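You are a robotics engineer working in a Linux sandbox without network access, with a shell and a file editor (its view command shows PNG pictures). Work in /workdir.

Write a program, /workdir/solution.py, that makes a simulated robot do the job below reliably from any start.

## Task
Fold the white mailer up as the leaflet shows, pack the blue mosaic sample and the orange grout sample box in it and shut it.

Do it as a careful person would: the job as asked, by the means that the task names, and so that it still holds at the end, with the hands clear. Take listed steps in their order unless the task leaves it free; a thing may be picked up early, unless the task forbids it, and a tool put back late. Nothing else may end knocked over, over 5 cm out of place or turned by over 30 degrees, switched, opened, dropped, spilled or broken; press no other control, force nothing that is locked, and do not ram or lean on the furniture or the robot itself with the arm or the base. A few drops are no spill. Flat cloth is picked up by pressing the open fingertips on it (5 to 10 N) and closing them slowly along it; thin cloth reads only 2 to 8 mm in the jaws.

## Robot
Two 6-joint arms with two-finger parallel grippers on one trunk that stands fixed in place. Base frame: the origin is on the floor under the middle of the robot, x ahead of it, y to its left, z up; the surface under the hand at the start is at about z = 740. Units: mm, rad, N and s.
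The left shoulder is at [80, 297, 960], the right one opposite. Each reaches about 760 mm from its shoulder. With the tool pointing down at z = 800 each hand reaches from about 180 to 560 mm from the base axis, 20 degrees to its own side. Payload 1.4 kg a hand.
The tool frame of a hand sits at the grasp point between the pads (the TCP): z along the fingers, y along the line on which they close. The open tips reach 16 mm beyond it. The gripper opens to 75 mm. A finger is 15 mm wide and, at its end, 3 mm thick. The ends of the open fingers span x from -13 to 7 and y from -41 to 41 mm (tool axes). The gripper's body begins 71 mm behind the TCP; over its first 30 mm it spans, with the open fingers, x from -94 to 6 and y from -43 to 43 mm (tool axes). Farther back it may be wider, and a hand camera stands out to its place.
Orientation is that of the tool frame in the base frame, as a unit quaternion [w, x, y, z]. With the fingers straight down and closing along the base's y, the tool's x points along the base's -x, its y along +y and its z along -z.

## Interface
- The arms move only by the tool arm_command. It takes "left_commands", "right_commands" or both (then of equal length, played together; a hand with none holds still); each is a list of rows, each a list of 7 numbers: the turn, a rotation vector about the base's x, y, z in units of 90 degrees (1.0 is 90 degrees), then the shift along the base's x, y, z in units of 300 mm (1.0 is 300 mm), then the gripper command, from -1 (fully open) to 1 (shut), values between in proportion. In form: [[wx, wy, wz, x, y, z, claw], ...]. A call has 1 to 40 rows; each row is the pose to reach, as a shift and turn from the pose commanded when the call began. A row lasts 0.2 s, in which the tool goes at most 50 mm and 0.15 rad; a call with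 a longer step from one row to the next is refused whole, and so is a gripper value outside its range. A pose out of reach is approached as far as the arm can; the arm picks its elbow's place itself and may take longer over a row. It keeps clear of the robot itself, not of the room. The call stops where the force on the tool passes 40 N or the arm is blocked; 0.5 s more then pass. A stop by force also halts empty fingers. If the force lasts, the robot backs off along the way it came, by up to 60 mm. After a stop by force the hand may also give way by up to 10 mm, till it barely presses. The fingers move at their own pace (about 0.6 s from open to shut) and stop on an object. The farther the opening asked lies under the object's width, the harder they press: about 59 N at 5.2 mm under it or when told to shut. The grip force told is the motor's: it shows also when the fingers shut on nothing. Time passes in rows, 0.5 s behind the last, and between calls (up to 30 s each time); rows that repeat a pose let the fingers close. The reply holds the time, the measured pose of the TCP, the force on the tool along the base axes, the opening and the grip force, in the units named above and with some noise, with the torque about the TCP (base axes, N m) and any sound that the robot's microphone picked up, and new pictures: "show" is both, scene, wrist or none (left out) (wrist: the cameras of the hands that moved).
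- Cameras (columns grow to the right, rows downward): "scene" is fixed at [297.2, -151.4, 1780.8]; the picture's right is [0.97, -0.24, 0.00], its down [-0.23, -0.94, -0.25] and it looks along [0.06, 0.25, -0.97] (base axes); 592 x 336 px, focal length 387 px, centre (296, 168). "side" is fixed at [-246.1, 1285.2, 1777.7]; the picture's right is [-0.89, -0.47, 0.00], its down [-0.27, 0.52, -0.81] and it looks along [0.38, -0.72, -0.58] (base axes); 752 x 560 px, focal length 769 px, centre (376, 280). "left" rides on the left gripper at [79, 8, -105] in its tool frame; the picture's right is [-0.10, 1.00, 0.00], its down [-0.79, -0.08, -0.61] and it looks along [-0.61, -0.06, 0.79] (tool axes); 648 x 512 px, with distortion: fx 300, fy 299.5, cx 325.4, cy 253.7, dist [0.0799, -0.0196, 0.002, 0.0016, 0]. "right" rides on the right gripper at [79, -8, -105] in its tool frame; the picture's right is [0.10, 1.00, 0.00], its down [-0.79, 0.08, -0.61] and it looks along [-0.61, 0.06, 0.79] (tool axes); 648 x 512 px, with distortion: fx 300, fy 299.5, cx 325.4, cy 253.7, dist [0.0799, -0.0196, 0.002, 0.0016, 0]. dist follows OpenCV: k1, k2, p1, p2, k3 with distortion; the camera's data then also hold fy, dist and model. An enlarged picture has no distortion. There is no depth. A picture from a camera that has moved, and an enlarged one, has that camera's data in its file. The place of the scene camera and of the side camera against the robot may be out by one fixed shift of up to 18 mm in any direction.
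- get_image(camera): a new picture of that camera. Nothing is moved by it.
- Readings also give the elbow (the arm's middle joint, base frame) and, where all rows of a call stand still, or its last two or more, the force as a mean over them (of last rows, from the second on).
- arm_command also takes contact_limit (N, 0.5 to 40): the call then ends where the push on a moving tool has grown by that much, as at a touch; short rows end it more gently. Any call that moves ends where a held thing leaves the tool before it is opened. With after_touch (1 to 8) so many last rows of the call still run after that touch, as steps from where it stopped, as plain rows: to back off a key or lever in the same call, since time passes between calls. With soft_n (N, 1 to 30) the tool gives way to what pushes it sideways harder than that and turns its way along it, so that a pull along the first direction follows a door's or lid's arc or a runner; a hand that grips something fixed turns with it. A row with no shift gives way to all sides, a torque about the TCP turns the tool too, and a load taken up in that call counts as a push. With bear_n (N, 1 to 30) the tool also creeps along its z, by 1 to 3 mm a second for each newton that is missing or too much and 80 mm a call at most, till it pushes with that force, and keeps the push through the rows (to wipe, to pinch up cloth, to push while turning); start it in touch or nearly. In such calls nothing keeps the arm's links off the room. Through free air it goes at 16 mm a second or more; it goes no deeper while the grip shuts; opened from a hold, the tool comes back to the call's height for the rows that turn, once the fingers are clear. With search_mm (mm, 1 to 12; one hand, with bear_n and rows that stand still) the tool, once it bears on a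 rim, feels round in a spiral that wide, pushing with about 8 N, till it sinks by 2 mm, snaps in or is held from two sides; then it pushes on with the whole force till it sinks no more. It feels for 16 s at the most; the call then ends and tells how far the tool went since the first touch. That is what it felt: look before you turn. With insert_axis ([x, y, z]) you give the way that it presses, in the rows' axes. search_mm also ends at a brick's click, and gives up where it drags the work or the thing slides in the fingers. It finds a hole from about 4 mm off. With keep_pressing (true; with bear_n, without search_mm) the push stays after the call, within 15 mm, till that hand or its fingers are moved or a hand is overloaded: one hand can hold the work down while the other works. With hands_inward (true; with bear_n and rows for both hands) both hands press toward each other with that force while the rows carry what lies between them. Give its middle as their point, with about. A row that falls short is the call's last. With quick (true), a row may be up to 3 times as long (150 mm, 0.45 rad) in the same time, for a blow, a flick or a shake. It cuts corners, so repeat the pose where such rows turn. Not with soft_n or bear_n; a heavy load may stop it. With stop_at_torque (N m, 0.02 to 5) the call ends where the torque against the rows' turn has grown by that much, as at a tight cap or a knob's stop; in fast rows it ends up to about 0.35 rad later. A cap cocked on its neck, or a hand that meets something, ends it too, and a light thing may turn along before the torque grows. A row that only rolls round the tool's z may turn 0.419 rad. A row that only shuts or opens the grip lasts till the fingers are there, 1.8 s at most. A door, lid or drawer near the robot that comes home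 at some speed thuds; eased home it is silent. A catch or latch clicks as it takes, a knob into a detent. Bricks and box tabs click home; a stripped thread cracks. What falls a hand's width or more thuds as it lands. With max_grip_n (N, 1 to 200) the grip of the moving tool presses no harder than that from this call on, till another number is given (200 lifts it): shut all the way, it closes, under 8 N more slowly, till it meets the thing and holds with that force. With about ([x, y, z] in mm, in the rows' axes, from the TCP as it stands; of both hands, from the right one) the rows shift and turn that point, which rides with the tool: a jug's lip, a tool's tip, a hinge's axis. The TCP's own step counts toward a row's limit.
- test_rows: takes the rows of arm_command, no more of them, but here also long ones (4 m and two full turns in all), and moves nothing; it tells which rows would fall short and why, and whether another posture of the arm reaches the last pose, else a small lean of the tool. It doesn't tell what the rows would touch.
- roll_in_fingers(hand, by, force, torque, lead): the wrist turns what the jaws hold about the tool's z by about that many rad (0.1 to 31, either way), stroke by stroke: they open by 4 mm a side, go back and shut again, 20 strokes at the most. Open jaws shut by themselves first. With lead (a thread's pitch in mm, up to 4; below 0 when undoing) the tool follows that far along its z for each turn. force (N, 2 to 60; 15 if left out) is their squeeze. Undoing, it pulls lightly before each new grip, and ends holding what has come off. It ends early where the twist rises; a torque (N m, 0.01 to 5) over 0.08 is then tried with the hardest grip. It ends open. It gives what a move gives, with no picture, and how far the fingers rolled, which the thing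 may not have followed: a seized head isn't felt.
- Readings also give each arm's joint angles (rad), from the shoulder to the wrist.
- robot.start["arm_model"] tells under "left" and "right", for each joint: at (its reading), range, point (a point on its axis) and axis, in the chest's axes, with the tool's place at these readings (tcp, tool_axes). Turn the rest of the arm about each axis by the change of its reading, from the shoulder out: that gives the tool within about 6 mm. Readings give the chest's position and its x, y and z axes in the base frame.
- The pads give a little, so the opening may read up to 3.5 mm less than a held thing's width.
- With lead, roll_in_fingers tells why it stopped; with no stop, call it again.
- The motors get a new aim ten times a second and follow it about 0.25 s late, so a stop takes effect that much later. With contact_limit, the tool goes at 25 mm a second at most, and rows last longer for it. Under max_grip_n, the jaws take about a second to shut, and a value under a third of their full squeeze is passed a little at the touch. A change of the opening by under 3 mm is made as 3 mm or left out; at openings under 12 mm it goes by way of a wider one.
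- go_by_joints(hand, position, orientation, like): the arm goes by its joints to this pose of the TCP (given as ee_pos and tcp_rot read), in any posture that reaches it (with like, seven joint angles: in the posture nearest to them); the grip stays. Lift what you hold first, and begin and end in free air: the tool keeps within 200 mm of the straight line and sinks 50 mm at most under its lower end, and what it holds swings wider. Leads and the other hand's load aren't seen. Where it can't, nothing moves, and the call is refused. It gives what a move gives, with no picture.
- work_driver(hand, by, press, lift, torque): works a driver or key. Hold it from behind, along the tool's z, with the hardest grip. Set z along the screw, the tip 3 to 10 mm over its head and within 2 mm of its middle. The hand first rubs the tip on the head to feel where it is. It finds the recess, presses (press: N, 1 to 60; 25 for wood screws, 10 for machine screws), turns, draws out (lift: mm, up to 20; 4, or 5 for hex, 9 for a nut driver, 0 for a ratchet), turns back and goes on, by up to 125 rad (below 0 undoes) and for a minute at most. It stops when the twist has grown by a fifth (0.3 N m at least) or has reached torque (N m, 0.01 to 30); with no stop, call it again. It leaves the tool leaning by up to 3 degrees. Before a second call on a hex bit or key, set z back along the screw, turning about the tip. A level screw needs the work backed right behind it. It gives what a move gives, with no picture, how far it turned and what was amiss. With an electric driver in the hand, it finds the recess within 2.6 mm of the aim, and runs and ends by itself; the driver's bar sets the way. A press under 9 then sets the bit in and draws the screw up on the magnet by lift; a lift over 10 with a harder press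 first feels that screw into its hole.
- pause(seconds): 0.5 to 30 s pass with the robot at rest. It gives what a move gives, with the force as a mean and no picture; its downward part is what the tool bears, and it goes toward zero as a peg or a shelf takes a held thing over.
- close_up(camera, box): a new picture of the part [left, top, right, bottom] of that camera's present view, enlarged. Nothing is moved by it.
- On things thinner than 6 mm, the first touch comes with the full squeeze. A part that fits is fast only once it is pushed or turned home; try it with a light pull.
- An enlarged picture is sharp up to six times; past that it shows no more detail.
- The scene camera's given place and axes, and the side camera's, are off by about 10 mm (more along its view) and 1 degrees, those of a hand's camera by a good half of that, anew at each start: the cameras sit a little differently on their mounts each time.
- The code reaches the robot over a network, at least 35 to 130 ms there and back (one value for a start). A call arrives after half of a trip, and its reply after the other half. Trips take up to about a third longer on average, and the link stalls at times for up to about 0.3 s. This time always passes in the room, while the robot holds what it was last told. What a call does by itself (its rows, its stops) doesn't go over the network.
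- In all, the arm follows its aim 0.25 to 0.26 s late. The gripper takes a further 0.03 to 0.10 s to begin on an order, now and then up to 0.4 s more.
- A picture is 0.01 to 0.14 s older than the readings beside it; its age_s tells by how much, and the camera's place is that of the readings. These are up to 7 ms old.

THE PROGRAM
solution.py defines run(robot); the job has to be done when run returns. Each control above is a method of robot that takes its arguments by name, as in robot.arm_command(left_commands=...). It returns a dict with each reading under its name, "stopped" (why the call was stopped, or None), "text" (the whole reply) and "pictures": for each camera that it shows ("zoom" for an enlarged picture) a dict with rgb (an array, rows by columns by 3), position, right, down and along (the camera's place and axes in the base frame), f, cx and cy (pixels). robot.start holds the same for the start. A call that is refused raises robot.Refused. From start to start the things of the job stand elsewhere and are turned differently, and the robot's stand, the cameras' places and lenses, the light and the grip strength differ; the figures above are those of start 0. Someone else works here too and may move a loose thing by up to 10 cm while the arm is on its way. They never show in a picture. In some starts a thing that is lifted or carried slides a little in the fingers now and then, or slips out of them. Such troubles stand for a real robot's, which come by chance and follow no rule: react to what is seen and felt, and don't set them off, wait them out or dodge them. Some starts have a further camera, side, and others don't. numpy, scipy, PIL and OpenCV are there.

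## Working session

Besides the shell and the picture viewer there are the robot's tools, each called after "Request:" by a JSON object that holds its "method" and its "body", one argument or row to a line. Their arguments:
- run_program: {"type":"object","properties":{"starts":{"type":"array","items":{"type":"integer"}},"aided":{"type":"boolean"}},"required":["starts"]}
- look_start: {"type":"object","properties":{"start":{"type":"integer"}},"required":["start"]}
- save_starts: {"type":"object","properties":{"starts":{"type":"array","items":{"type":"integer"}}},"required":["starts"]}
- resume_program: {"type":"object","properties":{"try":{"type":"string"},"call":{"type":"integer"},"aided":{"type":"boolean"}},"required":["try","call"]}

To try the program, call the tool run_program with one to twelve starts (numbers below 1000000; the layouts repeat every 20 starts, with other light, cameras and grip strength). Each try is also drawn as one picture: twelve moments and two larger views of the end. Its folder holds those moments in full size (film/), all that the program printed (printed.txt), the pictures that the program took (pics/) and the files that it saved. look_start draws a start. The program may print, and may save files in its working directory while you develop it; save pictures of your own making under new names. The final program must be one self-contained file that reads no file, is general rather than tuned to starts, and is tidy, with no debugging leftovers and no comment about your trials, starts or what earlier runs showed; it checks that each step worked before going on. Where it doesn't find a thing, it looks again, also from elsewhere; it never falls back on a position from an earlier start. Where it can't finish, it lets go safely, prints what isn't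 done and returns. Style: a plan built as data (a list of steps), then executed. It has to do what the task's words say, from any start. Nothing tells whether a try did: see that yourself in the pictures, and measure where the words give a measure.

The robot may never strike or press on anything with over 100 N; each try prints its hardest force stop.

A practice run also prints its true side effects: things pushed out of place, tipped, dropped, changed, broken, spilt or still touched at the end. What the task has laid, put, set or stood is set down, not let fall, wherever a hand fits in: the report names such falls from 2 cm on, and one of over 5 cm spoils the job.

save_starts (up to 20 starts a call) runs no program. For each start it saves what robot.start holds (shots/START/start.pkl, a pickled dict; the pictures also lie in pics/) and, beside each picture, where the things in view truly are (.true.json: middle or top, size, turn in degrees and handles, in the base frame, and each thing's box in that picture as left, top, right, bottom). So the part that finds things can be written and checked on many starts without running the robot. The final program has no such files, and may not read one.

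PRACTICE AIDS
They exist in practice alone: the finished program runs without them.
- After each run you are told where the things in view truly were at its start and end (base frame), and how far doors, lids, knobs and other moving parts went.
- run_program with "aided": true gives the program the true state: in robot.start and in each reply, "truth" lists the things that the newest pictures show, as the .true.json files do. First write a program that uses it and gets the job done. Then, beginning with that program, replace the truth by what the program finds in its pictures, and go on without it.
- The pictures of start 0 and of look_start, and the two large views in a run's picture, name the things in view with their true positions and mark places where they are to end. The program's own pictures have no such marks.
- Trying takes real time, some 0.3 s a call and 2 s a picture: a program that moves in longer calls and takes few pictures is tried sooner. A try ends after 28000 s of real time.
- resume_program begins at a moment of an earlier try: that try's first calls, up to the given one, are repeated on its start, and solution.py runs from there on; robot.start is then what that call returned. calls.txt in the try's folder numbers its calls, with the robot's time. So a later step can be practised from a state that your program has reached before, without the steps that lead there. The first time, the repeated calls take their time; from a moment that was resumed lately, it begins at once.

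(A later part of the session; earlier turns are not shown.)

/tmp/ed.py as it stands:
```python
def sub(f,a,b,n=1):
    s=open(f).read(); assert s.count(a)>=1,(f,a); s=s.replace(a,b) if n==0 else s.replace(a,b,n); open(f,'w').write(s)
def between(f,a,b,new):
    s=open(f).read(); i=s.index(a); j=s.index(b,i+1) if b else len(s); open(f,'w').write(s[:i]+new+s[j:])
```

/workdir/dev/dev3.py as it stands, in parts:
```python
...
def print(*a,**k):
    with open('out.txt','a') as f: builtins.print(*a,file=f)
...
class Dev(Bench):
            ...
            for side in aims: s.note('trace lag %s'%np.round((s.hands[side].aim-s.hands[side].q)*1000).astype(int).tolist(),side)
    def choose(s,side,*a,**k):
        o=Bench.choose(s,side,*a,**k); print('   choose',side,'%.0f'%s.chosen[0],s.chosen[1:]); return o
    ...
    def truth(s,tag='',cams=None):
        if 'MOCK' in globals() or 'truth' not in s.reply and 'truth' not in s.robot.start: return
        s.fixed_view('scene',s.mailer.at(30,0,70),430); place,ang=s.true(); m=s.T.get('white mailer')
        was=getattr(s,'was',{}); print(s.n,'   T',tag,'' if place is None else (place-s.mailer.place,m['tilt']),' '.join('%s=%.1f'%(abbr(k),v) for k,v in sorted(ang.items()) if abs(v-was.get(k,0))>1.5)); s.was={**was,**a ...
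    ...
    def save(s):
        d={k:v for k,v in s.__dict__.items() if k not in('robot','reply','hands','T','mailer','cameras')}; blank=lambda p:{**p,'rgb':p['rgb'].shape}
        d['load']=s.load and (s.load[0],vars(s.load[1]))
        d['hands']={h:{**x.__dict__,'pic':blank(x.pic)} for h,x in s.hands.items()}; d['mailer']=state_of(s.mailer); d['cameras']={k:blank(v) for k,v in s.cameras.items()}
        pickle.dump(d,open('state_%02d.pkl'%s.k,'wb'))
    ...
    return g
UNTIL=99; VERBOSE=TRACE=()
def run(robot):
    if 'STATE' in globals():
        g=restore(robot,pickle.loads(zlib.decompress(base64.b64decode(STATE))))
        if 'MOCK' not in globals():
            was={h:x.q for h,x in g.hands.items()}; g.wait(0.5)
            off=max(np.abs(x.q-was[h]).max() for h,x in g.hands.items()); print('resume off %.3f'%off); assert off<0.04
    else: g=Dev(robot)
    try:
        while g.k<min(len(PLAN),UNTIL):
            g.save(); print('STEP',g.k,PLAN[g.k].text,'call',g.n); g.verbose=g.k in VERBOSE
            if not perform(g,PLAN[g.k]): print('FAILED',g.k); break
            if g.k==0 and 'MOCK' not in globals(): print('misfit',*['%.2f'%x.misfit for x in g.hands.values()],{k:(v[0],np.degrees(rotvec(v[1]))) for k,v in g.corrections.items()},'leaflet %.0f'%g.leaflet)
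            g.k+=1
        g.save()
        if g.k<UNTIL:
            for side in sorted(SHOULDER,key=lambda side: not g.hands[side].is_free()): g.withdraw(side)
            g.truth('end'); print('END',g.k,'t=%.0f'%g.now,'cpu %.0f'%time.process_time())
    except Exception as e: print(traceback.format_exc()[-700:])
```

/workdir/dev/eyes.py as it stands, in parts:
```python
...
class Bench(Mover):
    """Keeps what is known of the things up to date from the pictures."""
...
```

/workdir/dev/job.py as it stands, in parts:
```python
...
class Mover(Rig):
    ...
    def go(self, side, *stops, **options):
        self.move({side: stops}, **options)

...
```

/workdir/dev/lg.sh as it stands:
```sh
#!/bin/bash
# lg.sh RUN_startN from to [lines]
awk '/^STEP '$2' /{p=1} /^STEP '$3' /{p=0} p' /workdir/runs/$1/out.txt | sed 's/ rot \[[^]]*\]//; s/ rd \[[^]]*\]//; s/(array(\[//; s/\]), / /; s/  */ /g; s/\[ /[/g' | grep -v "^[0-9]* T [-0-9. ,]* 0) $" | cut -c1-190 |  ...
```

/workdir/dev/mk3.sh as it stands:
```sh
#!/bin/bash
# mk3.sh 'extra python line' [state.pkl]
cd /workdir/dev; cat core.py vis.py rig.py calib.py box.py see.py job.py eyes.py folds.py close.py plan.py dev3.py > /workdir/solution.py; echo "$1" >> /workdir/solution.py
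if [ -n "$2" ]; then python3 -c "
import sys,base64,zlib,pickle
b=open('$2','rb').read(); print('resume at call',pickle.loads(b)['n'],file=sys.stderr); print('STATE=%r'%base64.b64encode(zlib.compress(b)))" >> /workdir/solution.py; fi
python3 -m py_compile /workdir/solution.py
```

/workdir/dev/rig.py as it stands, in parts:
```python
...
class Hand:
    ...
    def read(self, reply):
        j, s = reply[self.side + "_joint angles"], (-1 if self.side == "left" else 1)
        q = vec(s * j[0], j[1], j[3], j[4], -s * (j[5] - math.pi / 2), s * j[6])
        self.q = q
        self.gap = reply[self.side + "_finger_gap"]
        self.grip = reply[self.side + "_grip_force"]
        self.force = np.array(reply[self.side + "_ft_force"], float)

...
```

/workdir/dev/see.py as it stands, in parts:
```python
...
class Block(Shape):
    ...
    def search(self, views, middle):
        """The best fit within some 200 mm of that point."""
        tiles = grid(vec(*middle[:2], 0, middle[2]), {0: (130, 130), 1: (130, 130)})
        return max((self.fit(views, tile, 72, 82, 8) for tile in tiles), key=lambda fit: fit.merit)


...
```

```bash
cd /workdir/dev; ./lg.sh 083_start47 2 5 70 | cut -c1-170
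```

```text
STEP 2 lift a back ear call 68
 choose left 31 ('trunk', (0, 1))
73 t=96 look 3 371/408 [241.3 244.1 7.2] err [0.8 -0.1 -0. ] dbt 0.9 
85 squeeze l tip [89.8 132.2 2.5] err [-0.8 0.8 -1. ] F [0.5 -3.1 -19.6] gap 60.1 grip 4.4
86 rolled l tip [89.2 125.6 21.4] err [-0.8 -1.5 0.8] F [1.2 -4.8 -16.8] gap 58.7 grip 0.1
92 t=123 look 3 370/400 [240.7 246.6 7.3] err [0.1 1.4 0.1] dbt 0.9 LBE=16(16)~1
STEP 3 raise the back wall call 92
 choose left 20 ('reach', (10, 1))
96 t=127 look 3 411/459 [240.1 244.9 7.3] err [-0.4 -0.3 0.1] dbt 0.9 
104 edge grip l tip [97. 128.2 4.7] err [0.5 1.2 0.5] F [-0.3 -0.2 -2. ] gap 54.7 grip 46.8
TEXT 105 ['stopped in row 22 (left hand): the force on the tool passed its limit at 41 N (the readings are from after the stop); the commanded pose is now the me']
raise the back wall: stopped in row 22 (left hand): the force on the tool passed its limit at 41 N (the readings are from after the stop); the commanded pose is now the m
112 t=150 look 2 303/325 [229. 244. 4.4] err [0.4 -0.1 0.2] dbt 1.5 
 choose left 20 ('reach', (10, 1))
116 t=155 look 3 403/453 [227.9 242.9 4.4] err [-0.6 -1.3 0.2] dbt 0.9 
126 edge grip l tip [97.4 127.2 4.4] err [0.9 0.2 -0.9] F [-0.3 -0.4 -0.5] gap 54.7 grip 47.3
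TEXT 127 ['stopped in row 22 (left hand): the force on the tool passed its limit at 43 N (the readings are from after the stop); the commanded pose is now the me']
raise the back wall: stopped in row 22 (left hand): the force on the tool passed its limit at 43 N (the readings are from after the stop); the commanded pose is now the m
134 t=180 look 2 295/321 [222.5 243.1 2.7] err [-0.1 -0.1 0.5] dbt 1.5 
 choose left 20 ('table', (10, 1))
138 t=185 look 3 398/454 [222. 242.4 2.7] err [-0.6 -0.8 0.5] dbt 0.9 
148 edge grip l tip [95.6 126.5 4.7] err [-0.9 -0.5 0.1] F [-0.4 0. -0.9] gap 54.7 grip 46.7
TEXT 149 ['stopped in row 22 (left hand): the force on the tool passed its limit at 43 N (the readings are from after the stop); the commanded pose is now the me']
raise the back wall: stopped in row 22 (left hand): the force on the tool passed its limit at 43 N (the readings are from after the stop); the commanded pose is now the m
156 t=211 look 2 283/308 [209.6 241.1 1.7] err [1. 0. 0.6] dbt 1.5 
 choose left 18 ('table', (10, 1))
160 t=216 look 3 383/440 [208.7 240. 1.8] err [0.1 -1.1 0.6] dbt 0.9 
169 edge grip l tip [96.6 126.5 4.2] err [0.1 -0.5 -0.5] F [-0.2 0.2 -3.1] gap 54.7 grip 46.9
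TEXT 170 ['stopped in row 23 (left hand): the force on the tool passed its limit at 44 N (the readings are from after the stop); the commanded pose is now the me']
raise the back wall: stopped in row 23 (left hand): the force on the tool passed its limit at 44 N (the readings are from after the stop); the commanded pose is now the m
FAILED 3
176 T end -12.1, 1.1, -0.6 0) 
END 3 t=240 cpu 19
```

```bash
cd /workdir/runs/083_start47; sed -n 103,108p calls.txt | cut -c1-420; ls film | head -20; grep -n "STEP 3" -A12 ../083_start53/out.txt | cut -c1-230
```

```text
103 134.8 s arm_command
104 136.2 s arm_command
105 141.2 s arm_command
106 142.0 s go_by_joints
107 142.8 s go_by_joints
108 144.1 s arm_command
00_0s.png
01_24s.png
02_42s.png
03_65s.png
04_76s.png
05_98s.png
06_110s.png
07_130s.png
08_150s.png
09_180s.png
10_202s.png
11_240s.png
20:STEP 3 raise the back wall call 108
21-   choose left 16 ('table', (-10, -1))
22-112 t=151 look 3 406/446 [271.9 187.4  16.6] err [-0.7  2.   0.1] dbt 0.9 
23-118    edge grip l tip [ 98.9 126.2   5.1] err [ 2.4 -0.8 -0.1] rot [-0.  -0.2  0. ] F [-0.2 -0.3 -1.5] rd [-1.8  1.7  0.4] gap 54.9 grip 45.1
24-TEXT 119 ['stopped in row 26 (left hand): the force on the tool passed its limit at 43 N (the readings are from after the stop); the commanded pose is now the me']
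25-raise the back wall: stopped in row 26 (left hand): the force on the tool passed its limit at 43 N (the readings are from after the stop); the commanded pose is now the measured one
26-126 t=170 look 2 355/414 [276.7 200.1   0.2] err [-0.3  0.9  0.8] dbt 1.5 
27-   choose left 16 ('table', (-10, -1))
28-130 t=173 look 3 410/457 [277.  202.3   0.2] err [0.  3.  0.8] dbt 0.9 
29-141    edge grip l tip [ 96.1 127.6   5.4] err [-0.4  0.6  0.3] rot [ 0.   0.1 -0.1] F [ 0.6 -0.2 -1.7] rd [ 0.4 -0.4  1.4] gap 55.2 grip 45.5
30-145    raised l tip [287.  158.6  30.1] err [ 0.  -0.2 -0.6] rot [-0.5  0.1  0.2] F [-0.2  1.4 -1. ] rd [ 2.   0.1 -0.9] gap 54.9 grip 43.8
31-147 t=197 look 2 331/405 [457.8 255.4 -13.4] err [-0.7  1.9  0.2] dbt 1.4 B=59(59)~1
32-STEP 4 crease the back wall call 147
--
198:STEP 30 fold the left wing call 587
199-590 t=797 look 3 259/350 [373.1  99.1   4.7] err [0.8 1.4 0.2] dbt 1.0 
200-   choose left 22 ('reach', (55, 0))
201-603    wing l tip [ 58.7  57.6 136.4] err [ 0.7  1.7 -0.1] rot [0.2 0.  0.2] F [ 1.6 -2.9  0.1] rd [-3.4  0.6  0.1] gap 19.0 grip 0.0
202-604    T wing (array([-0.8, -1.4, -0.2]), 0) LW=158.6
203-609 t=823 look 3 242/309 [373.4  98.2   4.7] err [1.1 0.5 0.2] dbt 1.0 LW=94(93)~1
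204:STEP 31 steady the lid from the left call 609
205-   choose left 22 ('reach', (66, 62, -1))
206-614    flap grip l tip [ 30.4  66.  201.4] err [-0.1  0.   1.1] rot [ 0.  -0.6  0.2] F [-1.3  1.8 -0.2] rd [-0.4  0.6  1.8] gap 2.2 grip 57.1
207:STEP 32 fold the right wing call 618
208-621 t=837 look 3 229/331 [372.7  97.7   4.5] err [0.4 0.  0.1] dbt 1.1 
209-   choose right 22 ('flap', (55, 12))
210-634    wing r tip [ 59.7 -54.2 137.5] err [ 1.5 -0.2  0.9] rot [-0.2 -0.1 -0.1] F [ 0.9  1.2 -0.5] rd [ 0.6 -0.9  1.2] gap 19.6 grip 0.0
211-635    T wing (array([-2.4,  0. , -1.1]), 0) RW=164.5
212-640 t=868 look 3 293/399 [371.5  97.5   4. ] err [ 1.2 -0.2  0.5] dbt 1.0 RW=97(96)~1
213:STEP 33 let go of the lid call 640
214:STEP 34 hold the mailer down call 644
215-   choose left 21 ('left wing', (0, 30, 210))
216-648 t=879 look 3 216/321 [371.5  97.8   4.4] err [0.2 1.  0.9] dbt 0.9 
217-651    pin l tip [  1.9 101.3  70. ] err [1.9 1.3 3. ] rot [ 0.2 -0.6  0.1] F [  0.4  -2.6 -20.7] rd [-0.4  3.  24.5] gap 0.0 grip 42.9
218:STEP 35 lead the wings in call 651
219-   choose right 24 ('flap', (-45,))
220-666 t=904 look 3 162/223 [371.6  98.1   4.1] err [0.4 1.4 0.6] dbt 1.3 L=24(25)~1
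221:STEP 36 tuck the flap in and shut the lid call 666
222-   choose right 32 ('lid', (-45,))
223-686    lid pressed r tip [-50.7  -2.4  73. ] err [ 1.5 -2.4 -1.3] rot [-0.6 -0.1 -0.2] F [-1.1 -1.2 -9.9] rd [-0.3 -0.7 11. ] gap 39.5 grip 0.0
224-693 t=950 look 3 220/325 [371.9  98.2   4.3] err [0.6 1.4 0.8] dbt 1.0 L=103(91)~1 Fl=72(89)
225-698    T end (array([-0.6, -1.4, -0.8]), 0) 
226-END 37 t=962 cpu 50
```

View /workdir/runs/083_start47/film.png

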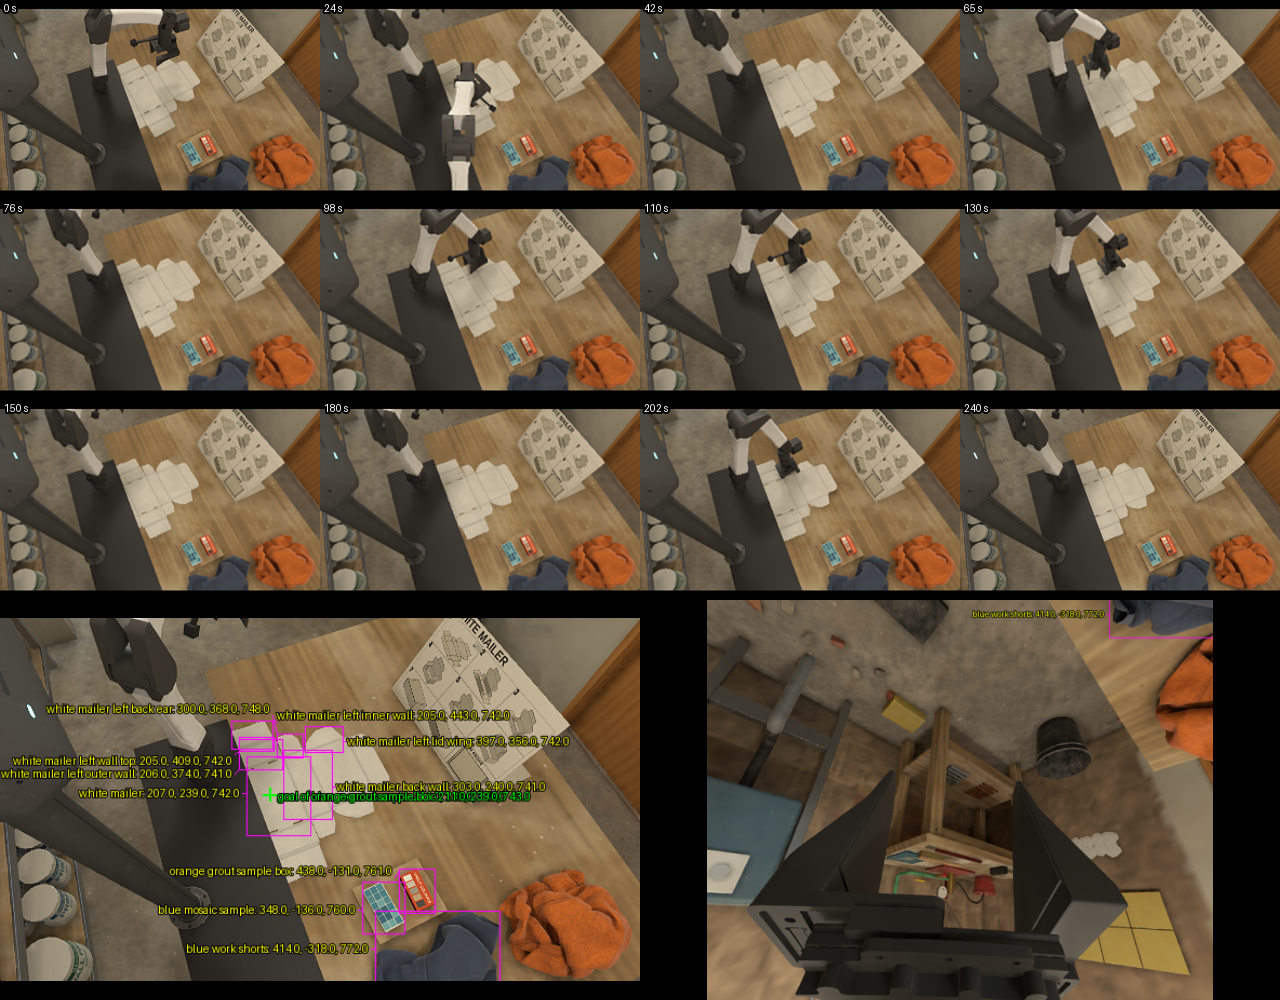

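```bash
cd /workdir/dev; ./lg.sh 083_start58 10 12 64 | cut -c1-160; sed -i 's/^UNTIL=99; VERBOSE=TRACE=()/UNTIL=99; VERBOSE=TRACE=(); CHUNK=0/' dev3.py; python3 - <<'E'
exec(open('/tmp/ed.py').read())
sub('/workdir/dev/dev3.py','''    def choose(s,side''','''    def go(s,side,*stops,**k):
        if not(CHUNK and s.k in TRACE and len(stops)>6): return Bench.go(s,side,*stops,**k)
        for i in range(0,len(stops),CHUNK): Bench.go(s,side,*stops[i:i+CHUNK],**{**k,'rest':0}); s.truth('',['scene'])
    def choose(s,side''')
E
./mk3.sh 'UNTIL=4; TRACE=(3,); CHUNK=1; ATTEMPTS=1' ../runs/083_start47/state_03.pkl
```

```text
STEP 10 stand the back wall upright call 230
 choose left 26 ('left wing', (-27, 0, 270))
236 stood l tip [31.1 95.8 61.3] err [-1.9 -2.6 2.4] F [-1.9 0.6 -1.1] gap 0.0 grip 42.4
237 T stood 1.4, -0.8, -0.7 0) B=92.1 LBE=97.2
241 t=357 look 2 181/251 [403.9 226.4 -1. ] err [-1.7 1.7 0.7] dbt 1.0 B=86(85)~1
STEP 11 fold and lock the left side call 241
 choose left 16 ('reach', (-8, -29, 1))
248 T under 1.1, -3.8, -1. 9) LO=2.2 RO=2.3 RT=6.2
266 clamp 200 l tip [-4.3 100.3 24.4] err [3.7 -1.2 3.4] F [-1. 1. 1.2] gap 8.8 grip 55.3
267 T 2. , -1.9, -1.1 0) LBE=90.0 LFE=90.0 LI=111.2 LO=90.4 LT=68.9 RO=0.4 RT=1.2
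TEXT 269 ['stopped in row 3 (left hand): the held thing left the tool; the commanded pose is now the measured one']
275 over l tip [14.7 95.2 24.7] err [-7.3 -2.7 -4.8] F [5.3 1. -1.7] gap 15.3 grip 2.4
276 palm l tip [20.5 94.5 21.2] err [-1.5 -0.7 0.7] F [4.5 0.4 -7.3] gap 15.3 grip 2.4
277 T 7. , -4. , -3.1 0) LI=101.1 LT=72.2
278 press 1 l tip [20.7 95.1 21.3] err [0.2 0.6 1.1] F [1.4 0.3 -1.7] gap 15.3 grip 3.0
280 clamp 6 l tip [20.6 96.1 21.3] err [0.1 1.6 1.1] F [2.5 0.2 -3.8] gap 12.5 grip 5.9
281 T 6. , -4. , -3.1 0) LI=107.0 LT=69.2
282 clamp 20 l tip [20.9 97.5 21.4] err [0.4 3. 1.2] F [4.2 -0.8 -6.8] gap 9.1 grip 19.8
283 T 6. , -4. , -3.1 0) LI=109.9
284 press 10 l tip [21.1 96.8 21.4] err [0.2 -0.6 1. ] F [5.7 0. -12.1] gap 9.0 grip 20.0
286 press 15 l tip [21.3 97.3 21.4] err [0.2 0.5 1. ] F [7.2 0. -16.1] gap 9.0 grip 19.5
288 press 20 l tip [21.5 96.6 21.6] err [0.2 -0.6 1.2] F [7.1 0. -17.6] gap 9.0 grip 19.6
TEXT 290 ['stopped in row 1 (left hand): the force on the tool passed its limit at 48 N (the readings are from after the stop); the commanded pose is now the me
297 over l tip [18.3 95.7 28.3] err [-3.7 0.6 -1.2] F [3.4 -0.4 -3.9] gap 16.0 grip 0.9
298 palm l tip [18.4 95.8 19.1] err [-3.6 0.1 -1.4] F [5.1 0.2 -7.5] gap 15.9 grip 0.1
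299 T 8. , -3. , -2.1 0) LT=69.7
300 press 1 l tip [19.6 95.9 21.1] err [1.2 0. 3. ] F [3. 0.4 -4.4] gap 16.0 grip 0.0
302 clamp 6 l tip [19. 98.3 20. ] err [0.7 2.5 1.9] F [4.6 0.4 -7.2] gap 8.8 grip 38.7
303 T 8. , -3. , -2.1 0) LT=71.7
304 press 10 l tip [19.4 98.1 20.3] err [0.3 -0.2 1.3] F [3.3 -0. -8.5] gap 8.7 grip 38.1
306 press 15 l tip [20.4 98.3 21.2] err [1. 0.2 1.9] F [6.5 0. -14.9] gap 8.7 grip 37.6
308 press 20 l tip [20.4 97.5 20.8] err [-0. -0.8 0.6] F [5. -0.2 -14.8] gap 8.7 grip 37.1
310 press 19 l tip [20. 95.6 20.5] err [-0.3 -1.9 0.7] F [4.8 0.1 -12.7] gap 15.6 grip 0.1
311 T 8. , -3. , -2.1 0) LT=69.8
312 press 23 l tip [21.7 95.3 22.6] err [1.7 -0.4 3.1] F [7.4 -0. -19.2] gap 15.7 grip 0.7
314 press 26 l tip [19.9 95.7 20.2] err [-1.9 0.4 -1.5] F [4.4 -0.4 -16. ] gap 15.9 grip 0.7
316 press 29 l tip [19.6 96.3 18.9] err [-0.3 0.6 -0.3] F [6.6 -0.1 -20.5] gap 15.7 grip 0.2
318 press 1 l tip [20.8 97.2 21.1] err [1.2 0.9 3.2] F [5. 0.5 -7.6] gap 15.5 grip 0.0
323 over l tip [20.4 95. 28.8] err [-1.6 -1.4 -0.7] F [3. -0. -3.1] gap 15.7 grip 0.1
324 palm l tip [16.9 96.3 19.1] err [-5.1 1.4 -1.4] F [4.9 -0. -7.8] gap 15.7 grip 0.4
326 press 1 l tip [17.9 95.6 20.1] err [-0.1 -0.7 2. ] F [2.9 0.2 -4.2] gap 15.6 grip 0.1
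328 clamp 6 l tip [19. 97.4 20.6] err [1. 1.1 2.6] F [5.1 0.6 -8. ] gap 10.5 grip 6.9
330 clamp 20 l tip [18.9 98.4 20.6] err [0.9 2.1 2.6] F [5.1 -0.2 -8. ] gap 8.8 grip 21.3
332 press 10 l tip [18.8 98.5 20.3] err [-0.2 0.1 0.6] F [1.4 -0.2 -6. ] gap 8.8 grip 21.5
334 press 15 l tip [19.6 98.1 21.1] err [0.8 -0.3 1.9] F [6.4 0.1 -14.7] gap 8.8 grip 21.4
336 press 20 l tip [20.2 97.4 21.4] err [0.6 -0.7 1.3] F [3.9 -0.2 -13.6] gap 8.8 grip 21.4
338 press 19 l tip [19.3 94.7 20.4] err [-0.9 -2.7 -0.1] F [3.6 0.1 -11.6] gap 15.9 grip 0.4
340 press 23 l tip [20.9 95.2 21.9] err [1.6 0.5 2.5] F [6.8 -0.2 -18. ] gap 15.9 grip 0.6
342 press 26 l tip [19.3 96.4 20.4] err [-1.6 1.1 -0.5] F [4.8 -0.1 -16.2] gap 15.9 grip 0.3
344 press 29 l tip [19.2 95.3 19.5] err [-0.1 -1. 0.2] F [6.8 -0.1 -20.4] gap 15.9 grip 0.1
346 press 1 l tip [19.3 97.4 20.2] err [0.1 2.1 1.6] F [4.5 0. -6.6] gap 15.9 grip 0.0
351 over l tip [18.2 95. 27.9] err [-3.8 -0.6 -1.6] F [3.6 -0.5 -3.9] gap 15.9 grip 0.1
352 palm l tip [17.8 96.1 19.4] err [-4.2 1.1 -1.1] F [5.3 0.1 -8.6] gap 15.9 grip 0.3
354 press 1 l tip [18.2 95.9 20.4] err [0.2 -0.1 2.1] F [2.7 0.3 -4.1] gap 15.9 grip 0.1
356 clamp 6 l tip [18.8 97.9 20.6] err [0.8 1.9 2.2] F [5.1 0.3 -8.5] gap 10.7 grip 3.6
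358 clamp 20 l tip [19.7 98.5 21.1] err [1.7 2.5 2.7] F [4.7 0.1 -8. ] gap 9.0 grip 20.1
360 press 10 l tip [19.9 98.5 20.8] err [0.2 -0.1 0.7] F [1.3 -0.1 -6.4] gap 8.8 grip 19.8
362 press 15 l tip [20. 98. 21.] err [0.1 -0.5 1.2] F [4.2 -0.2 -12. ] gap 8.8 grip 19.2
364 press 20 l tip [20.3 96. 21.2] err [0.3 -2. 1.2] F [3.5 0. -13. ] gap 8.8 grip 19.8
366 press 19 l tip [19.4 96.8 20.2] err [-0.9 0.9 -0. ] F [3.5 -0.4 -11.7] gap 16.0 grip 0.5
367 T 9. , -3. , -2.1 0) LT=69.7
368 press 23 l tip [20.3 95.1 21.2] err [0.8 -1.8 2. ] F [7.7 -0. -18.8] gap 15.9 grip 0.0
370 press 26 l tip [19.5 96.9 20.1] err [-0.7 1.8 -0.1] F [4.9 -0.4 -16.1] gap 16.1 grip 0.3
372 press 29 l tip [18.9 95.5 18.8] err [-0.6 -1.4 -0.3] F [7.8 -0.3 -20.7] gap 16.0 grip 0.7resume at call 172
```

Request:
{"method": "resume_program", "body": {
  "try": "083_start47",
  "call": 92,
  "aided": true
}}

```text
start 47: the program crashed; ended at 124 s after 1 calls; force stops 0; side effects: none; picture: runs/084_start47/film.png
truly, at the start (base frame, mm): white mailer middle [251.0, 242.0, 741.0], turned -83.0 degrees; blue mosaic sample middle [348.0, -136.0, 760.0], turned -85.0 degrees; white mailer inside top [255.0, 242.0, 743.0], turned -83.0 degrees; orange grout sample box middle [438.0, -131.0, 761.0], turned -90.0 degrees; white mailer back wall middle [346.0, 253.0, 741.0], turned to -0.0 degrees (shut 90.0, open 0.0); white mailer left back ear middle [329.0, 380.0, 741.0], turned to 0.0 degrees (shut 90.0, open 0.0); blue work shorts middle [414.0, -318.0, 772.0], its own corners (two of the hem, then the upper outer ends) [[454.0, -270.0, 741.0], [344.0, -290.0, 741.0], [327.0, -267.0, 766.0], [457.0, -227.0, 745.0]], the middle of its top edge [329.0, -310.0, 785.0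], 20% lying open; white mailer lid middle [439.0, 264.0, 741.0], turned to -0.0 degrees (shut 90.0, open 0.0); white mailer left lid wing middle [427.0, 379.0, 741.0], turned to 0.0 degrees (shut 90.0, open 0.0); white mailer left outer wall middle [235.0, 376.0, 741.0], turned to 0.0 degrees (shut 90.0, open 0.0); white mailer left wall top middle [231.0, 410.0, 741.0], turned to 0.0 degrees (shut 90.0, open 0.0); white mailer right back ear middle [359.0, 125.0, 741.0], turned to 0.0 degrees (shut 90.0, open 0.0); white mailer left inner wall middle [227.0, 444.0, 741.0], turned to 0.0 degrees (shut 90.0, open 0.0); white mailer right lid wing middle [454.0, 149.0, 741.0], turned to 0.0 degrees (shut 90.0, open 0.0); white mailer tuck flap middle [529.0, 274.0, 741.0], turned to -0.0 degrees (shut 90.0, open 0.0); white mailer front wall middle [156.0, 231.0, 741.0], turned to 0.0 degrees (shut 90.0, open 0.0)
truly, at the end (base frame, mm): white mailer middle [251.0, 243.0, 742.0], turned -83.0 degrees; blue mosaic sample middle [348.0, -136.0, 760.0], turned -85.0 degrees; white mailer inside top [255.0, 243.0, 743.0], turned -83.0 degrees; orange grout sample box middle [438.0, -131.0, 761.0], turned -90.0 degrees; white mailer left back ear middle [329.0, 381.0, 750.0], turned to 16.3 degrees (shut 90.0, open 0.0); white mailer left outer wall middle [235.0, 377.0, 742.0], turned to 0.0 degrees (shut 90.0, open 0.0); white mailer left lid wing middle [427.0, 380.0, 742.0], turned to 0.1 degrees (shut 90.0, open 0.0); white mailer left wall top middle [231.0, 412.0, 742.0], turned to -0.0 degrees (shut 90.0, open 0.0); white mailer back wall middle [346.0, 254.0, 742.0], turned to -0.0 degrees (shut 90.0, open 0.0); white mailer left inner wall middle [227.0,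 446.0, 742.0], turned to -0.0 degrees (shut 90.0, open 0.0); white mailer lid middle [439.0, 265.0, 742.0], turned to 0.0 degrees (shut 90.0, open 0.0); white mailer left front ear middle [142.0, 360.0, 742.0], turned to 0.0 degrees (shut 90.0, open 0.0); white mailer tuck flap middle [529.0, 276.0, 742.0], turned to -0.0 degrees (shut 90.0, open 0.0); white mailer front wall middle [156.0, 232.0, 741.0], turned to -0.0 degrees (shut 90.0, open 0.0); white mailer right back ear middle [360.0, 126.0, 742.0], turned to 0.0 degrees (shut 90.0, open 0.0); white mailer right lid wing middle [454.0, 151.0, 742.0], turned to 0.0 degrees (shut 90.0, open 0.0)
truly, parts that move: white mailer back wall turns from 90 (shut) to 0 (open) degrees: -0 at the start, -0 to -0 on the way, -0 at the end; white mailer left back ear turns from 90 (shut) to 0 (open) degrees: 0 at the start, 0 to 37 on the way, 16.3 at the end; white mailer lid turns from 90 (shut) to 0 (open) degrees: -0 at the start, -0 to -0 on the way, 0 at the end; white mailer left lid wing turns from 90 (shut) to 0 (open) degrees: 0 at the start, 0 to 0.1 on the way, 0.1 at the end; white mailer left outer wall turns from 90 (shut) to 0 (open) degrees: 0 at the start, 0 to 0 on the way, 0 at the end; white mailer left wall top turns from 90 (shut) to 0 (open) degrees: 0 at the start, 0 to 0 on the way, -0 at the end; white mailer right back ear turns from 90 (shut) to 0 (open) degrees: 0 at the start, 0 to 0 on the way, 0 at the end; white mailer left inner wall turns from 90 (shut) to 0 (open) degrees: 0 at the start, 0 to 0 on the way, -0 at the end
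Traceback (most recent call last):
  File "solution.py", line 2408, in run
    off=max(np.abs(x.q-was[h]).max() for h,x in g.hands.items()); print('resume off %.3f'%off); assert off<0.04
                                                                                                       ^^^^^^^^
AssertionError
```

```bash
cd /workdir/dev; python3 - <<'E'
exec(open('/tmp/ed.py').read())
sub('/workdir/dev/dev3.py','''        g.save()
        if g.k<UNTIL:''','''        if g.k==UNTIL: g.save()
        if g.k<UNTIL:''')
E
cat > palm.py <<'E'
import re,glob,sys
num=lambda s:[float(x) for x in re.findall(r'-?\d+\.?\d*',s)]
for step in (11,17):
  for f in sorted(sum((glob.glob('/workdir/runs/%s*/out.txt'%r) for r in sys.argv[1:]),[])):
    t=open(f).read(); m=re.search(r'STEP %d .*?(STEP %d |\Z)'%(step,step+1),t,re.S)
    if not m: continue
    L=m[0].split('\n'); row=[]; tip=None; seq=[]
    for i,l in enumerate(L):
        if re.match(r'\d+ +(palm|press|clamp|over)',l):
            w=l.split(); tag=w[1]+(w[2] if w[2].isdigit() else ''); tip=num(l[l.index('tip'):l.index('err')]); F=num(l[l.index(' F '):l.index(' rd')])
            seq.append(tag.replace('press','p').replace('clamp','c'))
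            if tag=='palm' and not row: row=[tip,F,len(seq)]
            if tag=='over' and not row: over=num(l[l.index('err'):l.index('rot')])
        elif row and len(row)==3 and ' T ' in l and 'array' in l: row.append(num(l[l.index('array'):l.index(')')]))
        elif 'click' in l and 'TEXT' in l: seq.append('K'*l.count('click'))
        elif 'TEXT' in l: seq.append('!'+('F' if 'force' in l else 'B' if 'blocked' in l else 'h' if 'held' in l else 's'))
    if len(row)<4: continue
    tip,F,_,d=row; s=1 if step==11 else -1; X=tip[0]-d[0]+s*97*d[2]/57.3
    tops=re.findall(r'[LR]T=([\d.]+)',m[0])
    print(step,f[14:25],'relX %.0f'%X,'tipX %.0f z %.0f'%(tip[0],tip[2]),'shift',d,'top',tops[-1],' '.join(seq[:16]))
E
python3 palm.py 077 082 083
```

```text
11 077_start22 relX 12 tipX 19 z 20 shift [6.4, 1.8, -0.3] top 90.5 c200 !h over palm p1 c6 c20 p10 p15 p20 KK p19 p23 p1
11 077_start26 relX 16 tipX 17 z 19 shift [-0.2, -0.1, -0.9] top 90.8 c200 over palm p1 c6 p10 p15 p20 KK p19 p23 p1
11 077_start30 relX 12 tipX 16 z 18 shift [3.2, -2.3, -0.8] top 90.5 c200 over palm p1 c6 p10 KK p15 p20 p19 p23 p1
11 082_start42 relX 16 tipX 18 z 19 shift [1.4, -1.9, -0.3] top 89.0 !h c200 over palm p1 c6 p10 p15 p20 KK p19 p23 p1
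11 082_start46 relX 12 tipX 16 z 18 shift [1.2, -1.8, -1.6] top 90.4 c200 over KK palm p19 p23 p1
11 082_start50 relX 18 tipX 27 z 24 shift [5.5, -3.6, -1.8] top 89.9 c200 over palm p1 c6 p10 KK p15 p20 p19 p23 p1
11 082_start57 relX 17 tipX 26 z 24 shift [5.3, -3.1, -1.7] top 80.3 c200 !h over palm p1 c6 KK p10 p15 p20 p19 p23 p1
11 083_start40 relX 11 tipX 16 z 18 shift [1.7, -3.1, -1.7] top 90.4 c200 over palm p1 c6 p10 p15 p20 KK p19 p23 p1
11 083_start45 relX 12 tipX 14 z 16 shift [1.3, -1.8, -0.8] top 90.2 c200 over KK palm p19 p23 p1
11 083_start49 relX 6 tipX 17 z 19 shift [6.0, -3.8, -3.0] top 90.2 c200 over palm p1 c6 c20 c200 p10 p15 p20 KK p19 p23 p1
11 083_start51 relX 14 tipX 17 z 19 shift [1.7, -1.9, -0.7] top 90.2 c200 over palm p1 c6 p10 p15 p20 KK p19 p23 p1
11 083_start52 relX 15 tipX 19 z 19 shift [1.6, -2.4, -1.2] top 90.6 c200 over palm p1 c6 p10 p15 p20 KK p19 p23 p1
11 083_start53 relX 12 tipX 18 z 20 shift [2.9, -6.0, -2.1] top 90.6 c200 over palm p1 c6 KK p10 p15 p20 p19 p23 p1
11 083_start54 relX 10 tipX 18 z 21 shift [5.3, -2.9, -1.8] top 90.1 c200 over palm p1 c6 KK p10 p15 p20 p19 p23 p1
11 083_start55 relX 11 tipX 15 z 18 shift [2.4, -1.7, -1.1] top 89.5 c200 over palm p1 c6 p10 p15 p20 KK p19 p23 p1
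11 083_start56 relX 13 tipX 15 z 18 shift [-0.3, -2.4, -1.1] top 89.8 c200 over palm p1 c6 p10 KK p15 p20 p19 p23 p1
11 083_start58 relX 8 tipX 20 z 21 shift [7.0, -4.0, -3.1] top 34.6 c200 !h over palm p1 c6 c20 p10 p15 p20 !F over palm p1 c6 p10
11 083_start77 relX 8 tipX 14 z 18 shift [2.8, -4.4, -1.7] top 90.1 c200 over palm p1 c6 p10 KK p15 p20 p19 p23 p1
17 077_start26 relX 17 tipX 19 z 19 shift [0.5, 4.5, 1.1] top 90.7 c200 over palm p1 c6 p10 p15 p20 KK p19 p23 p1
17 077_start30 relX 18 tipX 20 z 19 shift [0.7, 2.9, 0.6] top 90.6 c200 over palm p1 c6 p10 KK p15 p20 p19 p23 p1
17 082_start42 relX 18 tipX 20 z 19 shift [0.8, 4.7, 0.7] top 89.5 c200 over palm p1 c6 p10 KK p15 p20 p19 p23 p1
17 082_start46 relX 14 tipX 17 z 17 shift [1.7, 5.3, 0.8] top 89.9 c200 over KK palm p19 p23 p1
17 082_start50 relX 17 tipX 20 z 19 shift [1.1, 4.1, 1.2] top 91.1 c200 over palm p1 c6 p10 p15 p20 KK p19 p23 p1
17 082_start57 relX 16 tipX 18 z 18 shift [0.6, 4.8, 0.8] top 91.8 c200 over palm p1 KK c6 p10 p15 p20 p19 p23 p1
17 083_start40 relX 18 tipX 17 z 19 shift [-0.3, 2.8, -0.1] top 90.3 c200 over palm p1 c6 c20 p10 p15 p20 KK p19 p23 p1
17 083_start45 relX 19 tipX 19 z 18 shift [-1.0, 4.1, 0.8] top 88.9 c200 over KK palm p19 p23 p1
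17 083_start49 relX 19 tipX 18 z 18 shift [-1.5, 3.8, 0.5] top 90.2 c200 over KK palm p19 p23 p1
17 083_start51 relX 13 tipX 18 z 22 shift [2.0, 5.2, 2.0] top 88.7 c200 !h over palm p1 c6 c20 p10 p15 p20 KK p19 p23 p1
17 083_start52 relX 16 tipX 19 z 17 shift [2.3, 4.6, 0.7] top 90.1 c200 KK over palm p19 p23 p1
17 083_start53 relX 21 tipX 20 z 20 shift [-1.0, 3.9, 0.2] top 89.6 !h c200 over palm p1 c6 p10 p15 p20 KK p19 p23 p1
17 083_start54 relX 18 tipX 19 z 19 shift [0.1, 6.2, 0.3] top 90.2 c200 over palm p1 c6 p10 p15 KK p20 p19 p23 p1
17 083_start55 relX 21 tipX 19 z 20 shift [-1.1, 4.5, -0.5] top 91.1 c200 over palm p1 c6 p10 p15 p20 KK p19 p23 p1
17 083_start56 relX 19 tipX 25 z 28 shift [2.4, 4.6, 1.6] top 94.9 c200 over palm p1 c6 c20 p10 p15 p20 KK p19 p23 p1
17 083_start77 relX 18 tipX 18 z 18 shift [0.5, 3.4, -0.1] top 90.5 c200 over KK palm p19 !B over palm !B over palm p19 p23 p1
```

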